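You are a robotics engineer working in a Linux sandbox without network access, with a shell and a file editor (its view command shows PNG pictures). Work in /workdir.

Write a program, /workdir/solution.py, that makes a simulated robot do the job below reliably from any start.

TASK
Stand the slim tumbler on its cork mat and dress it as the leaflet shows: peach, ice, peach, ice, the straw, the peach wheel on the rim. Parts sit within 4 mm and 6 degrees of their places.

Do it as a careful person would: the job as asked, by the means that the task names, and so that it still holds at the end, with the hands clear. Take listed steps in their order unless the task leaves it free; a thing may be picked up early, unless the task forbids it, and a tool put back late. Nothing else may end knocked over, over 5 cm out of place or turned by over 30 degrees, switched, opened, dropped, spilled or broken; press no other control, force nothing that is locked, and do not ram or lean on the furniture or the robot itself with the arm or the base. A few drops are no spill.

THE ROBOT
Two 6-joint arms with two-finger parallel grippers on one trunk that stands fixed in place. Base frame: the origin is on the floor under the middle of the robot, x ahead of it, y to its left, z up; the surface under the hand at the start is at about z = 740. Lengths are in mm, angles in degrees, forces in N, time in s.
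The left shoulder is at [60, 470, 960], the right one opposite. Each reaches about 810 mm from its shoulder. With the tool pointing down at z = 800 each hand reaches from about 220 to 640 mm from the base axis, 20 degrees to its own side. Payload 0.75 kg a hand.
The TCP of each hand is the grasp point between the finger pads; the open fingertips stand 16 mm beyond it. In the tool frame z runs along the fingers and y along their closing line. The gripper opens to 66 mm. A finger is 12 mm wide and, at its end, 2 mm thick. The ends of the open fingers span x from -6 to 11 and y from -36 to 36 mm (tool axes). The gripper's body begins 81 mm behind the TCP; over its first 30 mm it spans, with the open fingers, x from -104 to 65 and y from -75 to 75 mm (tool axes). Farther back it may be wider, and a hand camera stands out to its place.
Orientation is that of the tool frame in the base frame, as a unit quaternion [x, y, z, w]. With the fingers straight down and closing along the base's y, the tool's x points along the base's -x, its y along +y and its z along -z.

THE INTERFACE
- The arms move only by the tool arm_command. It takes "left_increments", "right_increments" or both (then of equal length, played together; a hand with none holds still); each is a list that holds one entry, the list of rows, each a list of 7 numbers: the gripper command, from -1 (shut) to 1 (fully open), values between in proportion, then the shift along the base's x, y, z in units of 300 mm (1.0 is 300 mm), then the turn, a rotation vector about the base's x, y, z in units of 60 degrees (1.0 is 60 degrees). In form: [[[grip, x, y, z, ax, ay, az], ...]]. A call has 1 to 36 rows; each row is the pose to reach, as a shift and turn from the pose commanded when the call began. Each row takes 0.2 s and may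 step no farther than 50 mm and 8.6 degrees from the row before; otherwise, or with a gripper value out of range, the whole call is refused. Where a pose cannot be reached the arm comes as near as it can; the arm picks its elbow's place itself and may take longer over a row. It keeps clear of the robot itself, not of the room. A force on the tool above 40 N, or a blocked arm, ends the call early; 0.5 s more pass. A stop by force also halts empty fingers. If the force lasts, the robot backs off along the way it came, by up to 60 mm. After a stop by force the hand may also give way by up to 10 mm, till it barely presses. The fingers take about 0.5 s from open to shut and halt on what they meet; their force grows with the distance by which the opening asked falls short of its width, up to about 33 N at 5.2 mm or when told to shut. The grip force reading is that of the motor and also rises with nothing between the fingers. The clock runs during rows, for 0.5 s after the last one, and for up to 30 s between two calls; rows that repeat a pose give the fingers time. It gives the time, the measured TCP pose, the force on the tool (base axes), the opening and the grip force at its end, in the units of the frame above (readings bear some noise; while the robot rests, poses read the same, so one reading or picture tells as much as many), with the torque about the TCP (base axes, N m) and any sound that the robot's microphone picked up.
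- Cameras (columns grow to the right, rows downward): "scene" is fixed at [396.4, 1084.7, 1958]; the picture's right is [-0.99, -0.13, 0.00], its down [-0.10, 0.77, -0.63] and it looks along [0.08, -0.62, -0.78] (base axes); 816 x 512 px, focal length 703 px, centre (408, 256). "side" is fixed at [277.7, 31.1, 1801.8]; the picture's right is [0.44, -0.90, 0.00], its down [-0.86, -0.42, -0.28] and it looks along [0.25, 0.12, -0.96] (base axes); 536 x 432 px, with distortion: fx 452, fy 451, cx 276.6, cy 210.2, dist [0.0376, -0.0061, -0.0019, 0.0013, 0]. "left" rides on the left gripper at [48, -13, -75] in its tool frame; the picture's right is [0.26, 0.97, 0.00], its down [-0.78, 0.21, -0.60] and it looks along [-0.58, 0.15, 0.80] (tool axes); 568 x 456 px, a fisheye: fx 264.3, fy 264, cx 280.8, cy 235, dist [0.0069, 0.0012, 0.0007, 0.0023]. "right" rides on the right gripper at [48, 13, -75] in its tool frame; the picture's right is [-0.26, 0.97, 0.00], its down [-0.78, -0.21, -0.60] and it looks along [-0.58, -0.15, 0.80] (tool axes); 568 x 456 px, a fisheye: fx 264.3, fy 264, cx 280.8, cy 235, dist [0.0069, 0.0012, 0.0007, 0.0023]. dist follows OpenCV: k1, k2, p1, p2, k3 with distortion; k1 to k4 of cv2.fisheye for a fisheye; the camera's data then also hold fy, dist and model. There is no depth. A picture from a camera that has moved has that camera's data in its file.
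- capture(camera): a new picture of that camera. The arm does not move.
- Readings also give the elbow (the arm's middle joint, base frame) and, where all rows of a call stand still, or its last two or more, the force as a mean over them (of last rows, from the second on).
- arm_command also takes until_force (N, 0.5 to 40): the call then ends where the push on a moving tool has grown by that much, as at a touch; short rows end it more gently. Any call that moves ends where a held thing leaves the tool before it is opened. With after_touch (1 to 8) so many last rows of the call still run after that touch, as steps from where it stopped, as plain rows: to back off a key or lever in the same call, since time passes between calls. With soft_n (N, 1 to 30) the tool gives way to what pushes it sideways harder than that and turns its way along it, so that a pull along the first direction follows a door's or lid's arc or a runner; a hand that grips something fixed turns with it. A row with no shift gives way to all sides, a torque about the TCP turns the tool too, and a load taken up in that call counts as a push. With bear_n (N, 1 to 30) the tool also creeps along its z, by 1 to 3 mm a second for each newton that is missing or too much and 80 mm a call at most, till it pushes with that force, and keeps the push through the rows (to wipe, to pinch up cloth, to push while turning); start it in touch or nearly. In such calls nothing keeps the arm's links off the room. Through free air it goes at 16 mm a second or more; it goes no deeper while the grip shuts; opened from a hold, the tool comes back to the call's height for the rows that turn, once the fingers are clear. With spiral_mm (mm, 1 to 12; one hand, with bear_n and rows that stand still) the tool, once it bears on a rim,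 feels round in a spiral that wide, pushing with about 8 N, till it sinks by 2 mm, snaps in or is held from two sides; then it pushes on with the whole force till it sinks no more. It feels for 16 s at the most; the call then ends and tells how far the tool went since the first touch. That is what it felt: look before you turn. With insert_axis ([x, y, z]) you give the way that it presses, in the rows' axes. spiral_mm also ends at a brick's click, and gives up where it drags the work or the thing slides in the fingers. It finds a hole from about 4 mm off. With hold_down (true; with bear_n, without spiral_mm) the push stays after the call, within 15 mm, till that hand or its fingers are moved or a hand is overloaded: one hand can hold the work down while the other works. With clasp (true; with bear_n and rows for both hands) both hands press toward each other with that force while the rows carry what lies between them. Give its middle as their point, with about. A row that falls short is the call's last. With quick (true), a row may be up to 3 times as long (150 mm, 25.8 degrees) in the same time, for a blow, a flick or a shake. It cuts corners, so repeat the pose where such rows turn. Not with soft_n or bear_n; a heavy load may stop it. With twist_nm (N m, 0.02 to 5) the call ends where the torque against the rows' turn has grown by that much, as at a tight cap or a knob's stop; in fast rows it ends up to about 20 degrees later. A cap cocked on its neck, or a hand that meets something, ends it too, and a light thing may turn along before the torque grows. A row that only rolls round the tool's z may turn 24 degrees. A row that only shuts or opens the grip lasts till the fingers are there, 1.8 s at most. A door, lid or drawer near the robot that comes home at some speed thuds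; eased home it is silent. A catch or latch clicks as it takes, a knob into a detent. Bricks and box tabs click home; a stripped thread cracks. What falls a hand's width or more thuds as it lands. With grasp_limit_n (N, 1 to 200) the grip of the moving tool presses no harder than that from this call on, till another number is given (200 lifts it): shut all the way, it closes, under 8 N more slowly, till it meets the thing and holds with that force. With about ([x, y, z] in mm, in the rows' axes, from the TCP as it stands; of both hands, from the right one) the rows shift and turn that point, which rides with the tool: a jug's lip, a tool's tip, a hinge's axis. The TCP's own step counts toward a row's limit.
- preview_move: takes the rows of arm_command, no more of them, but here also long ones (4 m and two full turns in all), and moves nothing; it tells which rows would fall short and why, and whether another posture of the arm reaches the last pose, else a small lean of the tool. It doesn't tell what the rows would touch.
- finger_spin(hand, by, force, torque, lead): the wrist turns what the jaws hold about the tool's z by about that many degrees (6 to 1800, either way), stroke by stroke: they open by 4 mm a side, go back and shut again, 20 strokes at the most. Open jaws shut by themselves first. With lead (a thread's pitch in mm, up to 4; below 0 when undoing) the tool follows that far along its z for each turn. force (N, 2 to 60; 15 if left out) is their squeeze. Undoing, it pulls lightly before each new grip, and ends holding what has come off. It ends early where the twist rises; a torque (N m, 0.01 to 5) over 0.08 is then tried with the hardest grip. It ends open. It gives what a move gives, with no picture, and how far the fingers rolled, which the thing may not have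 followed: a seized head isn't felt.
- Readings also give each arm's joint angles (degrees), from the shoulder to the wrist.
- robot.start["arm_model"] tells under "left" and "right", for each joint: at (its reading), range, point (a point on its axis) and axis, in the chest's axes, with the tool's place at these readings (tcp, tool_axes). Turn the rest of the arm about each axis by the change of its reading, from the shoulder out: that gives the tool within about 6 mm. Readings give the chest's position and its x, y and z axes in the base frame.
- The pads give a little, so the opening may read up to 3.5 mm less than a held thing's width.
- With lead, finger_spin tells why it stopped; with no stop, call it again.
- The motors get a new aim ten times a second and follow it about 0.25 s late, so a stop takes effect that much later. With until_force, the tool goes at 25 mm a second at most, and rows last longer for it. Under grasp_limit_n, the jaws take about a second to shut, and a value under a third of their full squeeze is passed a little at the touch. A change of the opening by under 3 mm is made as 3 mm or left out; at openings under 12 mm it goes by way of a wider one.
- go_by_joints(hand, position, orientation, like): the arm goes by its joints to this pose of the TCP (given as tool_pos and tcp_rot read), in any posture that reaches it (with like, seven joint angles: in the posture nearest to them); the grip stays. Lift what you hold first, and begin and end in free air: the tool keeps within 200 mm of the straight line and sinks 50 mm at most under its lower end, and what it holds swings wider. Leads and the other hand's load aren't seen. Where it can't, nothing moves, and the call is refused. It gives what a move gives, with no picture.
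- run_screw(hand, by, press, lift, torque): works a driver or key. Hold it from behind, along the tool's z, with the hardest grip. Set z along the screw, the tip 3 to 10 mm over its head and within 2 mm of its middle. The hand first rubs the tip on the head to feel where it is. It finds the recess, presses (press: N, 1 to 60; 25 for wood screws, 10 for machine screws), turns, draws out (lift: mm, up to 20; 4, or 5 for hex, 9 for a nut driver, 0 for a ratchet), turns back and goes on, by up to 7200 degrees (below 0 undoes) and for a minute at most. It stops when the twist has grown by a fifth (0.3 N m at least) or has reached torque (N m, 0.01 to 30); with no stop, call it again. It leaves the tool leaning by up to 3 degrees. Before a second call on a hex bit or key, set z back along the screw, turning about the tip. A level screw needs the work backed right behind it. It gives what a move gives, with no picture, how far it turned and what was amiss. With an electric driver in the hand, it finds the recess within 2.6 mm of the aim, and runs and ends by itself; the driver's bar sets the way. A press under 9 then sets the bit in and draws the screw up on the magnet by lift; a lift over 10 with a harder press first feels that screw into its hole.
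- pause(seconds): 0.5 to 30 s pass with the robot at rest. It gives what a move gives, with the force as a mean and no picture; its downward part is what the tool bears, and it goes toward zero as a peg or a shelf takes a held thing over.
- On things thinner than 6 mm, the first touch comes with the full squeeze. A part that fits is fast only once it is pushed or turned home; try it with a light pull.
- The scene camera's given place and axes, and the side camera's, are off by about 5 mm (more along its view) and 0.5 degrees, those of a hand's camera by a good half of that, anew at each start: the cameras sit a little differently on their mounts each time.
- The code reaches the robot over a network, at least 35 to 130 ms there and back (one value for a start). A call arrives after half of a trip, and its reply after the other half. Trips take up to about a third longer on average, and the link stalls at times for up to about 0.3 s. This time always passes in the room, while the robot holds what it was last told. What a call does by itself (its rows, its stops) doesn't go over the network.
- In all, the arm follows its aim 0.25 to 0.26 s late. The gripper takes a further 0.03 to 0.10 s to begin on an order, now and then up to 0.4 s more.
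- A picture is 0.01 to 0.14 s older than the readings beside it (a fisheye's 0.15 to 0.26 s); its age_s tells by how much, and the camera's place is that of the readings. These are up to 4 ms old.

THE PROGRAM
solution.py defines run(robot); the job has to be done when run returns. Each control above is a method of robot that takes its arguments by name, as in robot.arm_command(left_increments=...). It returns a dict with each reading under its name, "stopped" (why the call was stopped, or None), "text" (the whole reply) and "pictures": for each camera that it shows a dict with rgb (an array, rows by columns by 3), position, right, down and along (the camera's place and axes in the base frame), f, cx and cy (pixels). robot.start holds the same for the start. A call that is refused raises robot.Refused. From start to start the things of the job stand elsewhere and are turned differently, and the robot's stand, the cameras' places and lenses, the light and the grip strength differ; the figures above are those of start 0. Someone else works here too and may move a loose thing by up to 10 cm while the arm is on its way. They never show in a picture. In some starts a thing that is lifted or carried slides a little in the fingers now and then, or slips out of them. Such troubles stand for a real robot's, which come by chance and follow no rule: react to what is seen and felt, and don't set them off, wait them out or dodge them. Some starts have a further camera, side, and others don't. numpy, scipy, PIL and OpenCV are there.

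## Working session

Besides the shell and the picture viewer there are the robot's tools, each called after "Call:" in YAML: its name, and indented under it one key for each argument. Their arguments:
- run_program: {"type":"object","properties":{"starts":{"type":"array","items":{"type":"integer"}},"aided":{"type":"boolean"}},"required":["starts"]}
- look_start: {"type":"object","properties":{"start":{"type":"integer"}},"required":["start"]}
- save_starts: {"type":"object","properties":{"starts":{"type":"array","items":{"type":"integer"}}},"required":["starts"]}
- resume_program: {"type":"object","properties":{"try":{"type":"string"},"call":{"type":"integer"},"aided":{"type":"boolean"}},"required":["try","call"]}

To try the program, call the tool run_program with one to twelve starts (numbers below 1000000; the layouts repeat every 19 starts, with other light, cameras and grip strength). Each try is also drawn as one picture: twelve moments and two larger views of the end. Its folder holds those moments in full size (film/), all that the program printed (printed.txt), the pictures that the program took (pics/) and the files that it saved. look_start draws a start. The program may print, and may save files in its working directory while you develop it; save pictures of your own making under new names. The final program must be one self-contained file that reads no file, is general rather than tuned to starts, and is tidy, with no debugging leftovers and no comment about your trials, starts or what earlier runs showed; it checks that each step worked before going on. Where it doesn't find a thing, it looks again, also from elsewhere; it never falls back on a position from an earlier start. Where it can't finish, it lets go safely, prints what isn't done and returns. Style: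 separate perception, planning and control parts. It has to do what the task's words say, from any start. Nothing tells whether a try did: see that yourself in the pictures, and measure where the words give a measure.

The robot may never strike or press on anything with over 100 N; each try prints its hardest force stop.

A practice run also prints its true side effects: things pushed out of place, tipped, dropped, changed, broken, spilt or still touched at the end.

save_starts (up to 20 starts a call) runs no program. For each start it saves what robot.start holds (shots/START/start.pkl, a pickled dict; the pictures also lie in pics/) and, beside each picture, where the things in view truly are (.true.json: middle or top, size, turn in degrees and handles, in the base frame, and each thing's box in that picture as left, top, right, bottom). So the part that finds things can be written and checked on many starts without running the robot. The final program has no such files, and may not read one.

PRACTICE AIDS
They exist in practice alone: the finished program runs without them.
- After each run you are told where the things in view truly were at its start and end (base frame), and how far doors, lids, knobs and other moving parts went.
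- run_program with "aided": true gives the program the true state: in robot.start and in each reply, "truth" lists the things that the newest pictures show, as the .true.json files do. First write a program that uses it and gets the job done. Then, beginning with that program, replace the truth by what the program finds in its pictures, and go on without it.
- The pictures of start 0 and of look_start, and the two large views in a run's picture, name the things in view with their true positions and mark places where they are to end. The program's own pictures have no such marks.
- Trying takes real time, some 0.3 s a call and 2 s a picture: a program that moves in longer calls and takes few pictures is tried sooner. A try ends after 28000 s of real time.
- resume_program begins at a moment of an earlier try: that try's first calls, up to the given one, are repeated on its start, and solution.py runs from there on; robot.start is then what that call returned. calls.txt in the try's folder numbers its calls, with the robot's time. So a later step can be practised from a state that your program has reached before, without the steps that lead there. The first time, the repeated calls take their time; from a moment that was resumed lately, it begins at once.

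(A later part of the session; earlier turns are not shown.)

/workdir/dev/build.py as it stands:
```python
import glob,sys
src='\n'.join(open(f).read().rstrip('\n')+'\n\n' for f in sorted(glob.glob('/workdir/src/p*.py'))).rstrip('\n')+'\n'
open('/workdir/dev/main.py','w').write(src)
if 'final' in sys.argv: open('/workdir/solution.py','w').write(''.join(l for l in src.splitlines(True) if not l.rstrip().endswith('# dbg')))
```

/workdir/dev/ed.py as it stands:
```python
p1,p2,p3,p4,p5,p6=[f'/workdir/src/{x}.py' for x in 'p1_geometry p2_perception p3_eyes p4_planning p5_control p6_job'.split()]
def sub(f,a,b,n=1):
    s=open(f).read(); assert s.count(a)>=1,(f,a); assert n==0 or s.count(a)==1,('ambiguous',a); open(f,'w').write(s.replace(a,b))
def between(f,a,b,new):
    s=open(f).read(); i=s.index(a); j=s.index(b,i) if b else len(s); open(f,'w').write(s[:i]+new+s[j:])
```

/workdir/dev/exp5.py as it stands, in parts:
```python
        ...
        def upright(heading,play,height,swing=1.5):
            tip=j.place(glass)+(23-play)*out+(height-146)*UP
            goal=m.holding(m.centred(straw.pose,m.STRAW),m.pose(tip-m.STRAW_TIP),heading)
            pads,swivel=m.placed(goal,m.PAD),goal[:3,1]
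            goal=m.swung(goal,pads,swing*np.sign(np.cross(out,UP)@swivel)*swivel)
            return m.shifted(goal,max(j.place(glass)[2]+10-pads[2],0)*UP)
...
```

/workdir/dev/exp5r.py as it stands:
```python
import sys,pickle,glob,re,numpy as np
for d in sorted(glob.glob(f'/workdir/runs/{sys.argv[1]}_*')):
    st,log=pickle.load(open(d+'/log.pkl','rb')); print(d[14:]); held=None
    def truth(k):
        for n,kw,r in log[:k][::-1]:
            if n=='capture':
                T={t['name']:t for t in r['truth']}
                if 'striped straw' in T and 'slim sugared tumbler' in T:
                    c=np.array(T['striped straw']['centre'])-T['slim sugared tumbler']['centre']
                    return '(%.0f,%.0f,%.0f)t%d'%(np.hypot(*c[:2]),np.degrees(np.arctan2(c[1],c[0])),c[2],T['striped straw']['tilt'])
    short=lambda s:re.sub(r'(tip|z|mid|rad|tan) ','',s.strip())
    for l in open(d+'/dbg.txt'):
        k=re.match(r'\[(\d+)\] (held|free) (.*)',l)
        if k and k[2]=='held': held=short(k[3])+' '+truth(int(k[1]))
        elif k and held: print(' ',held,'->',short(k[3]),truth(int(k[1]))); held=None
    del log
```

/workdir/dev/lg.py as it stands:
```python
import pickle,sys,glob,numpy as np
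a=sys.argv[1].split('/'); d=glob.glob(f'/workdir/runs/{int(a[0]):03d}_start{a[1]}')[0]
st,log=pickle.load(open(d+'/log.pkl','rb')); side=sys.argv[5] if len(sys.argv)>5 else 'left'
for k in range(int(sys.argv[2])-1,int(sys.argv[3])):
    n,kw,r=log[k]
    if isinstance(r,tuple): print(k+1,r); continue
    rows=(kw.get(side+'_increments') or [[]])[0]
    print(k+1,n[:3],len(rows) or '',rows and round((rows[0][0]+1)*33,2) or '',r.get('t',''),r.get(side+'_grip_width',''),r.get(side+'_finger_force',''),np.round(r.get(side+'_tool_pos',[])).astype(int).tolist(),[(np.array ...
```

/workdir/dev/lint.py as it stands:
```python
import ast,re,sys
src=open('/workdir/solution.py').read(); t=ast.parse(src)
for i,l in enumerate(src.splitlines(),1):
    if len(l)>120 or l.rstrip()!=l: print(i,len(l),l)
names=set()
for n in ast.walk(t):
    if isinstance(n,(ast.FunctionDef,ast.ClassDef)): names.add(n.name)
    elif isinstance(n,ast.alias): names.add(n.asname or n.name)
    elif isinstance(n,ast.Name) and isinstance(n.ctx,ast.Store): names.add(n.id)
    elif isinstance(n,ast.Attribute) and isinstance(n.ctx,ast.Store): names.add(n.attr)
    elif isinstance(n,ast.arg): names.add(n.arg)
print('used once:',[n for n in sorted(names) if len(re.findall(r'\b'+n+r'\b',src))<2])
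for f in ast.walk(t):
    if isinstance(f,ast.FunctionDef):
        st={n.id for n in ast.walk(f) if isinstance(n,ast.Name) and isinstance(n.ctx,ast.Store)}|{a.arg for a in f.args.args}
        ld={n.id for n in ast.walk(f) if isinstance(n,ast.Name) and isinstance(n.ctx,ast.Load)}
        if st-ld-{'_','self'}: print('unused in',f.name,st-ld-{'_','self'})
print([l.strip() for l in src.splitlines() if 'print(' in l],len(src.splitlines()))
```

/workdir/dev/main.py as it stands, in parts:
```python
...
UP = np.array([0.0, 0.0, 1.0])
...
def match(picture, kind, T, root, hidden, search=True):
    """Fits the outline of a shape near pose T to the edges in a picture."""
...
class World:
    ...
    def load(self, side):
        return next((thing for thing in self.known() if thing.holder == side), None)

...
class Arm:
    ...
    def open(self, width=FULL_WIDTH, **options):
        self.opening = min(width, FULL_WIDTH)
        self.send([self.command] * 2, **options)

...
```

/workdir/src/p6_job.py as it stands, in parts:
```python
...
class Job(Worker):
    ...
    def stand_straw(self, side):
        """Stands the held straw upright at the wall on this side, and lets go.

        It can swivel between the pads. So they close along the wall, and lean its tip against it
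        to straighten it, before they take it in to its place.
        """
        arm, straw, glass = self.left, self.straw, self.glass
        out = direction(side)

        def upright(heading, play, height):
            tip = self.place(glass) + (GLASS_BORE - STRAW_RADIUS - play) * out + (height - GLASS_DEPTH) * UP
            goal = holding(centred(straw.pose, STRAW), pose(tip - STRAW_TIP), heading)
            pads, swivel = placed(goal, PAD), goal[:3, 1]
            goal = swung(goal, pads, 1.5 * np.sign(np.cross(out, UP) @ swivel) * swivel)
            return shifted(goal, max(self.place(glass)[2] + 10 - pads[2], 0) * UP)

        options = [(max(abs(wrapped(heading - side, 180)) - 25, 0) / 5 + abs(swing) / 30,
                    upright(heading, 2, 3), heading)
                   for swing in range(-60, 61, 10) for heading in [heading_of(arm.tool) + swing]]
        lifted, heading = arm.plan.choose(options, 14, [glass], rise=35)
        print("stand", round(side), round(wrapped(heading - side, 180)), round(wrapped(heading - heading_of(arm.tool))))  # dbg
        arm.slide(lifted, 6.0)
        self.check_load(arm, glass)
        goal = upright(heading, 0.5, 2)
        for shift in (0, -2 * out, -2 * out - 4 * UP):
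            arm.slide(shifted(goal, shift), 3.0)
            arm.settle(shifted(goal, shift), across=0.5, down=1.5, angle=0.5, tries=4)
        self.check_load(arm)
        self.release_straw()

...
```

Call:
run_program:
  starts: [2,7,11,13,16]
  aided: true

```text
start 2: the program ran to its end; ended at 1068 s after 715 calls; force stops 0; side effects: none; picture: runs/070_start2/film.png
truly, at the start (base frame, mm): rimmed cork mat middle [547.0, 239.0, 745.0], turned -102.0 degrees; slim sugared tumbler middle [469.0, 361.0, 820.0], turned -86.0 degrees; peach piece middle [451.0, 75.0, 764.0], turned -128.0 degrees; ice block middle [571.0, 510.0, 760.0], turned -110.0 degrees; peach piece middle [449.0, 8.0, 764.0], turned -148.0 degrees; ice block middle [543.0, 458.0, 760.0], turned -124.0 degrees; peach wheel middle [387.0, -12.0, 786.0], turned -140.0 degrees; striped straw middle [626.0, -135.0, 841.0], turned -140.0 degrees; steel ice pan middle [559.0, 484.0, 746.0], turned -118.0 degrees; garnish board middle [425.0, 20.0, 761.0], turned -140.0 degrees
truly, at the end (base frame, mm): rimmed cork mat middle [547.0, 239.0, 745.0], turned -102.0 degrees; slim sugared tumbler middle [546.0, 238.0, 825.0], turned -96.0 degrees; peach piece middle [544.0, 244.0, 831.0], turned -116.0 degrees; ice block middle [541.0, 241.0, 862.0], turned -114.0 degrees; peach piece middle [544.0, 239.0, 773.0], turned 73.0 degrees; ice block middle [552.0, 243.0, 802.0], turned 179.0 degrees; peach wheel middle [387.0, -12.0, 786.0], turned -140.0 degrees; striped straw middle [557.0, 223.0, 854.0], turned -62.0 degrees; steel ice pan middle [559.0, 484.0, 746.0], turned -118.0 degrees; leaflet middle [854.0, 183.0, 873.0], turned -118.0 degrees; garnish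 board middle [425.0, 20.0, 761.0], turned -140.0 degrees; peach cube middle [349.0, -549.0, 753.0], turned -105.0 degrees; cocktail cherry middle [396.0, -561.0, 753.0], turned -78.0 degrees; square fruit dish middle [366.0, -579.0, 746.0], turned -105.0 degrees; peach cube middle [383.0, -609.0, 753.0], turned -87.0 degrees; wooden straw stand middle [626.0, -132.0, 765.0], turned -140.0 degrees
[36] Trying again, as the glass is not in the middle of its mat.
calls 715 pics 186 cpu 52

start 7: the program ran to its end; ended at 1024 s after 708 calls; force stops 0; side effects: none; picture: runs/070_start7/film.png
truly, at the start (base frame, mm): rimmed cork mat middle [543.0, 218.0, 745.0], turned -120.0 degrees; slim sugared tumbler middle [612.0, 392.0, 820.0], turned -141.0 degrees; peach piece middle [388.0, 139.0, 764.0], turned -111.0 degrees; ice block middle [515.0, 537.0, 760.0], turned -92.0 degrees; peach piece middle [405.0, 74.0, 764.0], turned -131.0 degrees; ice block middle [504.0, 479.0, 760.0], turned -106.0 degrees; peach wheel middle [351.0, 37.0, 786.0], turned -123.0 degrees; striped straw middle [469.0, -64.0, 841.0], turned -137.0 degrees; garnish board middle [378.0, 79.0, 761.0], turned -123.0 degrees; wooden straw stand middle [469.0, -61.0, 765.0], turned -137.0 degrees; steel ice pan middle [512.0, 509.0, 746.0], turned -100.0 degrees
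truly, at the end (base frame, mm): rimmed cork mat middle [543.0, 218.0, 745.0], turned -120.0 degrees; slim sugared tumbler middle [545.0, 218.0, 825.0], turned -162.0 degrees; peach piece middle [549.0, 222.0, 834.0], turned -126.0 degrees; ice block middle [542.0, 221.0, 865.0], turned -116.0 degrees; peach piece middle [541.0, 216.0, 773.0], turned -18.0 degrees; ice block middle [542.0, 224.0, 804.0], turned 176.0 degrees; peach wheel middle [351.0, 37.0, 786.0], turned -123.0 degrees; striped straw middle [554.0, 197.0, 854.0], turned -114.0 degrees; garnish board middle [378.0, 79.0, 761.0], turned -123.0 degrees; leaflet middle [863.0, 165.0, 873.0], turned -112.0 degrees; steel ice pan middle [512.0, 509.0, 746.0], turned -100.0 degrees; peach cube middle [349.0, -548.0, 753.0], turned -105.0 degrees; cocktail cherry middle [396.0, -561.0, 753.0], turned -78.0 degrees; wooden straw stand middle [468.0, -61.0, 765.0], turned -137.0 degrees; square fruit dish middle [366.0, -579.0, 746.0], turned -105.0 degrees; peach cube middle [384.0, -609.0, 753.0], turned -87.0 degrees
[21] slid? glass True
[23] slid? glass True
calls 708 pics 176 cpu 51

start 11: the program ran to its end; ended at 1036 s after 733 calls; force stops 0; side effects: none; picture: runs/070_start11/film.png
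truly, at the start (base frame, mm): rimmed cork mat middle [547.0, 252.0, 745.0], turned -104.0 degrees; slim sugared tumbler middle [663.0, 375.0, 820.0], turned -128.0 degrees; peach piece middle [472.0, 116.0, 764.0], turned -128.0 degrees; ice block middle [604.0, 519.0, 760.0], turned -92.0 degrees; peach piece middle [470.0, 49.0, 764.0], turned -148.0 degrees; ice block middle [593.0, 461.0, 760.0], turned -106.0 degrees; peach wheel middle [408.0, 29.0, 786.0], turned -140.0 degrees; striped straw middle [555.0, -102.0, 841.0], turned -113.0 degrees; garnish board middle [446.0, 62.0, 761.0], turned -140.0 degrees; wooden straw stand middle [553.0, -100.0, 765.0], turned -113.0 degrees; steel ice pan middle [601.0, 491.0, 746.0], turned -100.0 degrees
truly, at the end (base frame, mm): rimmed cork mat middle [546.0, 253.0, 745.0], turned -104.0 degrees; slim sugared tumbler middle [546.0, 252.0, 825.0], turned -143.0 degrees; peach piece middle [547.0, 245.0, 832.0], turned -154.0 degrees; ice block middle [542.0, 246.0, 863.0], turned -127.0 degrees; peach piece middle [544.0, 252.0, 773.0], turned 121.0 degrees; ice block middle [542.0, 256.0, 803.0], turned -178.0 degrees; peach wheel middle [408.0, 29.0, 786.0], turned -140.0 degrees; striped straw middle [558.0, 259.0, 854.0], turned -84.0 degrees; steel ice pan middle [601.0, 491.0, 746.0], turned -100.0 degrees; leaflet middle [852.0, 198.0, 873.0], turned -120.0 degrees; garnish board middle [446.0, 62.0, 761.0], turned -140.0 degrees; peach cube middle [349.0, -549.0, 753.0], turned -105.0 degrees; cocktail cherry middle [396.0, -561.0, 753.0], turned -78.0 degrees; square fruit dish middle [366.0, -579.0, 746.0], turned -105.0 degrees; peach cube middle [383.0, -609.0, 753.0], turned -87.0 degrees; wooden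 straw stand middle [553.0, -100.0, 765.0], turned -113.0 degrees
calls 733 pics 181 cpu 52

start 13: the program ran to its end; ended at 1028 s after 681 calls; force stops 0; side effects: none; picture: runs/070_start13/film.png
truly, at the start (base frame, mm): rimmed cork mat middle [545.0, 230.0, 745.0], turned -102.0 degrees; slim sugared tumbler middle [651.0, 373.0, 820.0], turned -78.0 degrees; peach piece middle [421.0, 115.0, 764.0], turned -111.0 degrees; ice block middle [672.0, 588.0, 760.0], turned -81.0 degrees; peach piece middle [438.0, 50.0, 764.0], turned -131.0 degrees; ice block middle [672.0, 529.0, 760.0], turned -95.0 degrees; peach wheel middle [384.0, 13.0, 786.0], turned -123.0 degrees; striped straw middle [499.0, -150.0, 841.0], turned -106.0 degrees; garnish board middle [412.0, 55.0, 761.0], turned -123.0 degrees; wooden straw stand middle [497.0, -148.0, 765.0], turned -106.0 degrees
truly, at the end (base frame, mm): rimmed cork mat middle [545.0, 230.0, 745.0], turned -102.0 degrees; slim sugared tumbler middle [546.0, 228.0, 825.0], turned -95.0 degrees; peach piece middle [553.0, 230.0, 833.0], turned -94.0 degrees; ice block middle [550.0, 232.0, 864.0], turned -106.0 degrees; peach piece middle [552.0, 227.0, 773.0], turned 99.0 degrees; ice block middle [542.0, 231.0, 804.0], turned -122.0 degrees; peach wheel middle [384.0, 13.0, 786.0], turned -123.0 degrees; striped straw middle [549.0, 206.0, 854.0], turned -140.0 degrees; garnish board middle [412.0, 55.0, 761.0], turned -123.0 degrees; wooden straw stand middle [498.0, -148.0, 765.0], turned -106.0 degrees; leaflet middle [867.0, 157.0, 873.0], turned -105.0 degrees; peach cube middle [349.0, -549.0, 753.0], turned -105.0 degrees; cocktail cherry middle [396.0, -561.0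, 753.0], turned -78.0 degrees; square fruit dish middle [366.0, -579.0, 746.0], turned -105.0 degrees; steel ice pan middle [674.0, 560.0, 746.0], turned -89.0 degrees; peach cube middle [383.0, -609.0, 753.0], turned -87.0 degrees
calls 681 pics 172 cpu 49

start 16: the program ran to its end; ended at 1049 s after 717 calls; force stops 0; side effects: none; picture: runs/070_start16/film.png
truly, at the start (base frame, mm): rimmed cork mat middle [563.0, 256.0, 745.0], turned -78.0 degrees; slim sugared tumbler middle [534.0, 423.0, 820.0], turned -75.0 degrees; peach piece middle [352.0, 108.0, 764.0], turned -56.0 degrees; ice block middle [624.0, 615.0, 760.0], turned -75.0 degrees; peach piece middle [415.0, 85.0, 764.0], turned -76.0 degrees; ice block middle [631.0, 556.0, 760.0], turned -89.0 degrees; peach wheel middle [415.0, 20.0, 786.0], turned -68.0 degrees; striped straw middle [513.0, -105.0, 841.0], turned -88.0 degrees; garnish board middle [396.0, 66.0, 761.0], turned -68.0 degrees; wooden straw stand middle [511.0, -104.0, 765.0], turned -88.0 degrees
truly, at the end (base frame, mm): rimmed cork mat middle [563.0, 256.0, 745.0], turned -78.0 degrees; slim sugared tumbler middle [563.0, 254.0, 825.0], turned -92.0 degrees; peach piece middle [564.0, 261.0, 830.0], turned -99.0 degrees; ice block middle [561.0, 260.0, 861.0], turned -105.0 degrees; peach piece middle [560.0, 258.0, 773.0], turned -163.0 degrees; ice block middle [563.0, 249.0, 802.0], turned 134.0 degrees; peach wheel middle [415.0, 20.0, 786.0], turned -68.0 degrees; striped straw middle [584.0, 262.0, 854.0], turned 70.0 degrees; leaflet middle [867.0, 157.0, 873.0], turned -105.0 degrees; peach cube middle [349.0, -549.0, 753.0], turned -105.0 degrees; garnish board middle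 [396.0, 66.0, 761.0], turned -68.0 degrees; cocktail cherry middle [396.0, -561.0, 753.0], turned -78.0 degrees; steel ice pan middle [629.0, 587.0, 746.0], turned -83.0 degrees; wooden straw stand middle [512.0, -104.0, 765.0], turned -88.0 degrees; square fruit dish middle [366.0, -579.0, 746.0], turned -105.0 degrees; peach cube middle [383.0, -609.0, 753.0], turned -87.0 degrees
calls 717 pics 176 cpu 48
```

```bash
cd /workdir && cp dev/final_066.py solution.py; python dev/exp5r.py 070
```

```text
070_start11
  E 12 -25 18.2 -0.7 19.0 0.7 1.9 (19,12,31)t1 -> 22.1 -0.0 20.4 1.4 7.6 (21,43,28)t7
  A 18 -21 23.0 1.3 22.7 -0.2 0.9 (21,17,29)t2 -> 23.2 0.0 20.7 1.5 8.6 (21,51,28)t8
  C 37 -20 23.0 -2.8 21.2 -1.0 0.7 (21,31,30)t0 -> 23.1 -0.0 23.1 0.0 -0.7 (22,30,29)t1
  A 47 -19 23.0 -1.7 22.5 -0.3 0.7 (23,45,29)t0 -> 23.0 -0.0 22.8 -0.1 0.4 (23,45,29)t0
  C 45 -27 23.0 -0.6 21.4 -0.9 0.9 (22,39,29)t1 -> 22.8 0.1 20.0 -1.5 2.3 (20,45,29)t3
  E 43 -25 19.9 -1.1 19.9 0.0 0.6 (21,37,29)t1 -> 23.7 -0.0 18.9 -2.6 3.1 (19,47,29)t4
  C 56 -28 22.9 4.5 21.4 -0.8 1.8 (21,53,33)t1 -> 23.5 0.0 19.4 1.9 -10.2 (19,0,28)t10
  E 33 -17 19.7 0.1 19.9 0.1 0.5 (19,32,29)t0 -> 19.8 0.0 13.7 -3.6 -1.0 (14,30,29)t4
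070_start13
  E 276 26 18.5 0.1 18.8 0.7 -3.3 (19,-84,29)t1 -> 22.4 -0.0 19.7 1.9 -9.1 (19,-125,28)t9
  A -93 26 23.0 -3.4 22.8 -0.1 -0.8 (23,-92,29)t0 -> 23.2 -0.0 22.5 -0.4 -1.1 (22,-95,29)t0
  C -93 25 23.0 -0.4 22.0 -0.6 -0.8 (21,-93,29)t0 -> 20.1 -0.0 21.4 0.8 -0.7 (21,-95,29)t1
  A -139 -29 23.0 -3.3 22.7 -0.2 0.7 (22,-141,29)t1 -> 20.9 -0.0 18.1 3.2 10.0 (18,-87,27)t12
  C -123 -25 23.0 -2.2 21.8 -0.7 0.9 (21,-121,29)t0 -> 20.9 0.0 20.6 1.7 6.6 (20,-87,28)t8
  E -95 28 20.0 -2.9 20.3 0.2 -0.1 (21,-93,29)t0 -> 23.0 -0.0 21.6 -0.7 -1.5 (21,-95,29)t0
  A -90 22 23.0 -0.9 22.8 -0.1 -0.3 (21,-93,29)t1 -> 20.3 0.0 20.0 -0.2 -0.2 (22,-90,29)t1
  C -89 21 23.0 0.9 21.9 -0.6 -0.6 (21,-90,29)t0 -> 22.8 -0.0 19.0 -2.2 -1.8 (17,-93,29)t3
  E -85 17 20.3 5.3 20.5 0.1 -0.2 (22,-82,30)t0 -> 23.5 0.0 22.6 -0.5 -0.7 (22,-82,29)t0
070_start16
  E 316 20 20.5 -2.7 20.6 0.1 -0.9 (21,-43,29)t1 -> 23.0 -0.0 23.0 0.0 0.3 (21,-39,29)t2
  A -36 12 23.7 0.7 22.9 -0.5 -0.2 (22,-36,29)t0 -> 22.5 0.0 22.4 -0.0 -0.9 (22,-36,29)t0
  C -31 7 22.9 0.9 21.5 -0.9 -0.4 (21,-28,29)t1 -> 22.9 -0.0 22.5 -0.3 -0.3 (22,-30,29)t0
  E -26 3 20.4 -2.1 20.3 -0.1 -0.1 (21,-25,34)t0 -> 22.8 -0.0 22.7 -0.0 -1.2 (21,-28,29)t1
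  A -24 1 23.0 -2.0 22.3 -0.4 -0.2 (21,-23,29)t1 -> 20.0 -0.0 21.9 1.2 0.3 (21,-19,29)t2
  C -18 -5 23.0 -0.2 21.7 -0.8 0.1 (21,-17,29)t0 -> 22.2 0.0 20.3 1.3 7.8 (20,20,28)t8
  E 8 -20 19.7 0.6 19.9 0.1 0.3 (21,5,29)t0 -> 22.8 -0.0 21.1 -1.0 1.1 (20,15,29)t2
  A 12 -23 23.0 1.3 22.1 -0.5 0.8 (21,11,31)t1 -> 23.0 -0.0 22.9 -0.1 -0.1 (22,10,29)t0
  C 12 -23 23.0 -3.2 21.3 -1.0 0.4 (20,18,29)t1 -> 22.9 -0.0 22.0 -0.5 -0.9 (20,18,29)t1
  E 22 -23 20.3 2.2 20.3 0.0 0.5 (21,23,29)t1 -> 23.0 0.0 22.3 -0.4 -0.2 (22,21,29)t0
070_start2
  E 308 26 19.1 -0.1 19.6 0.4 -1.6 (19,-55,29)t2 -> 22.8 0.0 19.1 -2.2 -0.5 (19,-58,29)t2
  A -57 21 23.0 1.7 22.4 -0.3 -0.7 (22,-56,29)t1 -> 22.5 0.0 22.7 0.1 -1.0 (22,-58,29)t0
  C -56 19 23.0 -0.1 21.6 -0.8 -0.9 (19,-55,29)t0 -> 20.1 0.0 21.8 1.1 -1.1 (22,-60,29)t1
  E -55 19 20.7 -0.3 20.7 0.0 -0.3 (20,-53,29)t1 -> 22.6 0.1 18.1 -2.7 -0.2 (18,-52,29)t3
  A -53 17 23.0 -1.4 22.5 -0.3 -0.8 (21,-53,29)t0 -> 23.1 -0.0 21.4 -1.0 -1.0 (20,-53,29)t1
  C -52 25 23.0 -0.7 21.4 -0.9 -0.7 (19,-51,29)t0 -> 19.5 0.0 19.2 -0.2 -0.5 (19,-54,29)t0
  E -54 18 20.0 -0.6 20.3 0.2 -0.5 (20,-53,30)t0 -> 19.7 -0.0 21.3 1.3 3.0 (21,-37,29)t3
  A -53 18 23.0 4.3 22.4 -0.3 -0.7 (22,-51,29)t1 -> 23.2 0.0 23.0 -0.1 -0.0 (22,-51,29)t0
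  C -51 25 21.9 1.6 20.6 -0.8 -1.0 (19,-51,31)t2 -> 22.7 0.1 18.0 -2.7 -1.8 (18,-52,29)t3
  E -48 22 20.5 -0.2 20.5 0.0 -0.4 (20,-49,29)t1 -> 22.3 0.1 18.9 -1.9 -2.3 (19,-54,29)t2
070_start7
  E 324 8 20.7 -2.0 20.5 -0.1 -0.3 (19,-36,29)t1 -> 22.5 0.0 22.5 0.0 -0.5 (21,-37,29)t1
  A -34 6 23.0 -0.6 22.5 -0.3 -0.3 (22,-36,29)t0 -> 22.7 0.0 22.8 0.1 -0.8 (23,-38,29)t1
  C -37 9 22.9 0.7 21.2 -1.0 -0.2 (19,-36,29)t0 -> 19.2 0.0 19.2 -0.0 -0.1 (19,-36,29)t1
  E -37 9 21.4 -0.5 21.2 -0.1 0.1 (21,-37,29)t0 -> 23.0 -0.0 23.0 0.0 -0.3 (19,-36,29)t1
  A -37 9 23.0 0.5 22.5 -0.3 -0.5 (19,-39,29)t2 -> 22.6 0.0 18.3 -2.5 -1.8 (18,-45,29)t3
  C -40 12 23.4 -0.1 21.7 -1.0 -0.2 (19,-39,29)t0 -> 19.9 0.0 19.1 -0.5 0.5 (19,-36,29)t1
  E -39 11 21.0 -0.3 20.8 -0.2 -0.2 (20,-37,29)t0 -> 20.2 0.0 18.3 -1.1 0.8 (18,-34,29)t1
  A -37 9 23.0 0.4 22.6 -0.2 -0.5 (22,-34,29)t1 -> 23.4 0.0 20.7 1.9 -9.3 (20,-75,28)t9
  C -73 25 22.9 -0.6 21.0 -1.1 -0.7 (20,-72,29)t2 -> 23.0 0.1 18.9 -2.4 0.8 (19,-65,29)t2
  E -68 20 20.6 -0.7 20.6 -0.0 -0.4 (22,-68,30)t1 -> 23.0 0.0 21.8 -0.7 0.1 (23,-67,29)t0
```

```bash
cd /workdir && cat > /tmp/e79.py <<'EOF'
import sys; sys.path.insert(0,'dev')
from ed import *
sub(p6, '''        goal = upright(heading, 0.5, 2)
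        for shift in (0, -2 * out, -2 * out - 4 * UP):
''', '''        goal = upright(heading, 0.5, 4)
        for shift in (0, -2 * out, -2 * out - 6 * UP):
''')
EOF
python /tmp/e79.py; python dev/build.py; awk -F'[][]' '$2>=604 && $2<=680' runs/069_start0/dbg.txt | cut -c1-150; cd dev; python lg.py 69/0 604 680 wheel | cut -c1-170 | tail -30
```

```text
[604] lean 0.7 0.46
[604] offside 161.4 7.0
[608] prime 16.2
[610] prime 16.2
[612] prime 16.5
[627] pinch 9.85 10.5 0.1
[629] pinch 9.85 10.5 0.1
[631] pinch 9.85 10.5 0.2
[634] pinch 9.85 10.5 0.0
[636] pinch 9.85 10.5 0.1
[639] pinch 9.85 10.5 0.0
[642] pinch 9.85 10.5 0.2
[646] pinch 9.85 10.5 0.0
[647] took wheel off [ 0.  -0.4 -0.2] width 10.5
[651] Trying again, as the wheel is not where it was.
[653] offside 161.9 7.0
[656] prime 16.2
[658] prime 16.2
[660] prime 15.6
[675] pinch 9.85 9.6 1.5
[675] took wheel off [-0.1 -0.6 -0.4] width 9.6
[677] wheel side 104 9 lean 35
651 arm 4 30.0 794.6 30.3 0.0 [419, 22, 830] [([420, 16, 786], 0)]  
652 arm 18 30.0 798.8 30.3 0.0 [384, 120, 892] [([420, 16, 786], 0)]  
653 cap      [] [([420, 16, 786], 0)]  
654 arm 16 66.0 803.4 66.0 0.0 [420, 22, 882] [([420, 16, 786], 0)]  
655 cap      [] [([420, 16, 786], 0)]  
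656 arm 2 16.0 804.7 16.2 0.0 [420, 22, 881] [([420, 16, 786], 0)]  
657 arm 2 8.0 805.9 8.4 0.0 [420, 22, 881] [([420, 16, 786], 0)]  
658 arm 2 16.0 807.0 16.2 0.1 [420, 23, 880] [([420, 16, 786], 0)]  
659 arm 2 8.0 808.2 8.7 0.0 [420, 23, 880] [([420, 16, 786], 0)]  
660 arm 2 16.0 809.1 15.6 0.1 [420, 23, 880] [([420, 16, 786], 0)]  
661 arm 5 30.0 811.0 29.7 0.0 [422, 19, 856] [([420, 16, 786], 0)]  
662 cap      [] [([420, 16, 786], 0)]  
663 arm 4 30.0 812.7 29.7 0.2 [421, 22, 829] [([420, 16, 786], 0)]  
664 arm 2 30.0 813.7 29.7 0.1 [420, 22, 828] [([420, 16, 786], 0)]  
665 arm 2 30.0 814.6 29.7 0.1 [422, 20, 829] [([420, 16, 786], 0)]  
666 arm 2 30.0 815.6 29.7 0.1 [422, 20, 829] [([420, 16, 786], 0)]  
667 arm 2 30.0 816.5 29.7 0.0 [421, 21, 829] [([420, 16, 786], 0)]  
668 cap      [] [([420, 16, 786], 0)]  
669 arm 4 30.0 818.0 29.7 0.1 [420, 23, 804] [([420, 16, 786], 0)]  
670 arm 2 30.0 819.0 29.7 0.1 [420, 20, 803] [([420, 16, 786], 0)]  
671 arm 2 30.0 820.0 29.7 0.0 [420, 21, 803] [([420, 16, 786], 0)]  
672 arm 2 30.0 820.9 29.7 0.1 [420, 21, 804] [([420, 16, 786], 0)]  
673 cap      [] [([420, 16, 786], 0)]  
674 arm 2 16.0 822.2 15.6 0.0 [421, 21, 804] [([420, 16, 786], 0)]  
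675 arm 2 9.85 823.4 9.6 1.5 [421, 22, 804] [([421, 17, 787], 0)]  
676 arm 8 9.85 825.5 9.6 0.8 [423, 20, 844] [([423, 15, 826], 0)]  
677 cap      [] [([423, 15, 826], 0)]  
678 arm 23 9.85 831.1 9.6 1.1 [591, 272, 972] [([589, 269, 953], 1)]  
679 cap      [] [([589, 269, 953], 1)]  
680 arm 6 9.85 833.0 9.6 1.0 [596, 270, 961] [([595, 267, 942], 1)]  
```

```bash
cd /workdir && cat > dev/go.py <<'EOF'
import sys,pickle,glob,re,numpy as np
for d in sorted(sum([glob.glob(f'/workdir/runs/{a}_*') for a in sys.argv[1:]],[])):
    st,log=pickle.load(open(d+'/log.pkl','rb'))
    def truth(k):
        for n,kw,r in log[:k][::-1]:
            if n=='capture':
                T={t['name']:t for t in r['truth']}
                if 'rimmed cork mat' in T and 'slim sugared tumbler' in T:
                    return (np.array(T['slim sugared tumbler']['centre'])-T['rimmed cork mat']['centre'])[:2].astype(int).tolist()
    o=[]
    for l in open(d+'/dbg.txt'):
        k=re.match(r'\[(\d+)\] glass offset \[(.*)\]',l)
        if k: o.append('%s est(%s) true%s'%(k[1],','.join(k[2].split()[:2]),truth(int(k[1]))))
    ks=sorted(int(f.split('_')[-1][:-4]) for f in glob.glob(d+'/state_*.pkl'))
    print(d[14:],' | '.join(o),' steps',' '.join('%d,%d'%tuple(truth(k)) for k in ks[2:]))
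    del log
EOF
python dev/go.py 065 068 069 070
```

```text
065_start20 36 est(-2.3,-0.) true[-3, -1] | 69 est(-1.3,0.1) true[-3, 0] | 415 est(-0.3,-0.1) true[-2, 0]  steps -2,0 -2,0 -2,0 -2,0 -1,0 -2,0 -2,0
065_start34 37 est(-1.3,0.7) true[-2, 0] | 424 est(-2.4,0.7) true[-2, 0]  steps -2,0 -2,0 -2,0 -2,0 -2,0 -2,0 -2,0
065_start36 37 est(-2.1,2.1) true[-3, 2] | 80 est(-2.,0.6) true[-3, 1] | 114 est(0.5,1.1) true[-1, 1] | 859 est(1.5,0.8) true[1, 1]  steps 1,1 1,1 1,1 1,1 1,1 1,1 1,1
065_start37 33 est(-1.4,-0.6) true[-2, -1] | 377 est(-2.4,-0.5) true[-2, -1]  steps -2,-1 -2,-1 -2,-1 -2,-1 -2,-1 -2,-1 -2,-1
068_start1 42 est(-2.6,2.2) true[-3, 2] | 74 est(1.,-0.1) true[1, 0]  steps 1,0 1,0 1,0 1,0
068_start10 42 est(-1.,2.2) true[-2, 2] | 79 est(1.8,0.3) true[1, 1]  steps 1,1 1,1 1,1 1,1
068_start2 40 est(0.2,-1.7) true[1, -1]  steps 2,-1 2,-1 2,-1 2,-1
068_start3 43 est(0.8,0.5) true[0, 0] | 171 est(0.1,-0.6) true[0, -1]  steps 1,1 -3,2 0,-1 0,-1
068_start5 35 est(0.6,-1.7) true[-1, -1]  steps -1,-1 -1,-1 -1,-1 -1,-1
068_start6 39 est(0.5,-0.6) true[0, -1]  steps 0,-1 0,-1 0,-1 0,-1
068_start8 42 est(0.2,-0.2) true[0, 0]  steps 1,-1 1,-1 1,-1 1,-1
068_start9 35 est(-1.,-0.7) true[-2, -1]  steps -2,-1 -2,-1 -2,-1 -3,-1
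069_start0 35 est(0.,1.5) true[-1, 2] | 718 est(-1.4,1.1) true[-1, 1]  steps -1,2 -1,2 -1,2 -1,2 -1,1 -1,1 -1,1
069_start12 50 est(-0.,2.2) true[-1, 2] | 99 est(1.4,0.2) true[0, 0] | 497 est(0.,0.7) true[0, 0]  steps 0,0 0,0 0,0 0,0 0,0 0,0 0,0
069_start14 48 est(0.9,-1.6) true[0, -1] | 584 est(-0.5,-1.6) true[0, -1]  steps 0,-1 0,-1 0,-1 0,-1 0,-1 0,-1 0,-1
069_start4 39 est(1.7,1.5) true[0, 1] | 77 est(-0.2,0.4) true[-1, 0] | 516 est(-0.8,0.5) true[-1, 0]  steps -1,0 -1,0 -1,0 -1,0 -1,0 -1,0 -1,0
069_start5 39 est(0.9,-1.6) true[0, -1] | 73 est(-0.7,-0.7) true[-2, 0] | 499 est(-1.5,-0.2) true[-2, 0]  steps -2,0 -2,0 -2,0 -2,0 -2,0 -2,0 -2,0
069_start9 44 est(-0.4,0.4) true[-2, 0] | 487 est(-0.3,0.6) true[-1, 0]  steps -1,0 -1,0 -1,0 -1,0 -1,0 -1,0 -1,0
070_start11 38 est(0.8,-0.) true[0, 0] | 223 est(1.,-0.9) true[0, -1]  steps 0,0 0,0 0,0 -4,2 0,-1
070_start13 39 est(1.5,-0.9) true[1, -1]  steps 1,-2 1,-2 1,-2 1,-2 1,-2
070_start16 34 est(0.8,-0.4) true[0, -1]  steps 0,-2 0,-2 0,-2 0,-2 0,-2
070_start2 36 est(1.9,-1.3) true[2, -1] | 73 est(-1.3,-0.) true[-1, 0]  steps -1,-1 -1,-1 -1,-1 -1,-1 -1,-1
070_start7 39 est(1.3,0.9) true[2, 0]  steps 2,0 2,0 2,0 2,0 2,0
```

```bash
cd /workdir && python dev/build.py && python dev/build.py final && python dev/lint.py && cp solution.py dev/final_071.py
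```

```text
used once: ['__post_init__']
['print("Not done: the straw does not stand upright.")', 'print("Not done: the glass is not in the middle of its mat.")', 'print(f"Trying again, as {trouble}.")', 'print("Not done:", ", ".join(title for title, _ in steps[index:]))'] 1875
```

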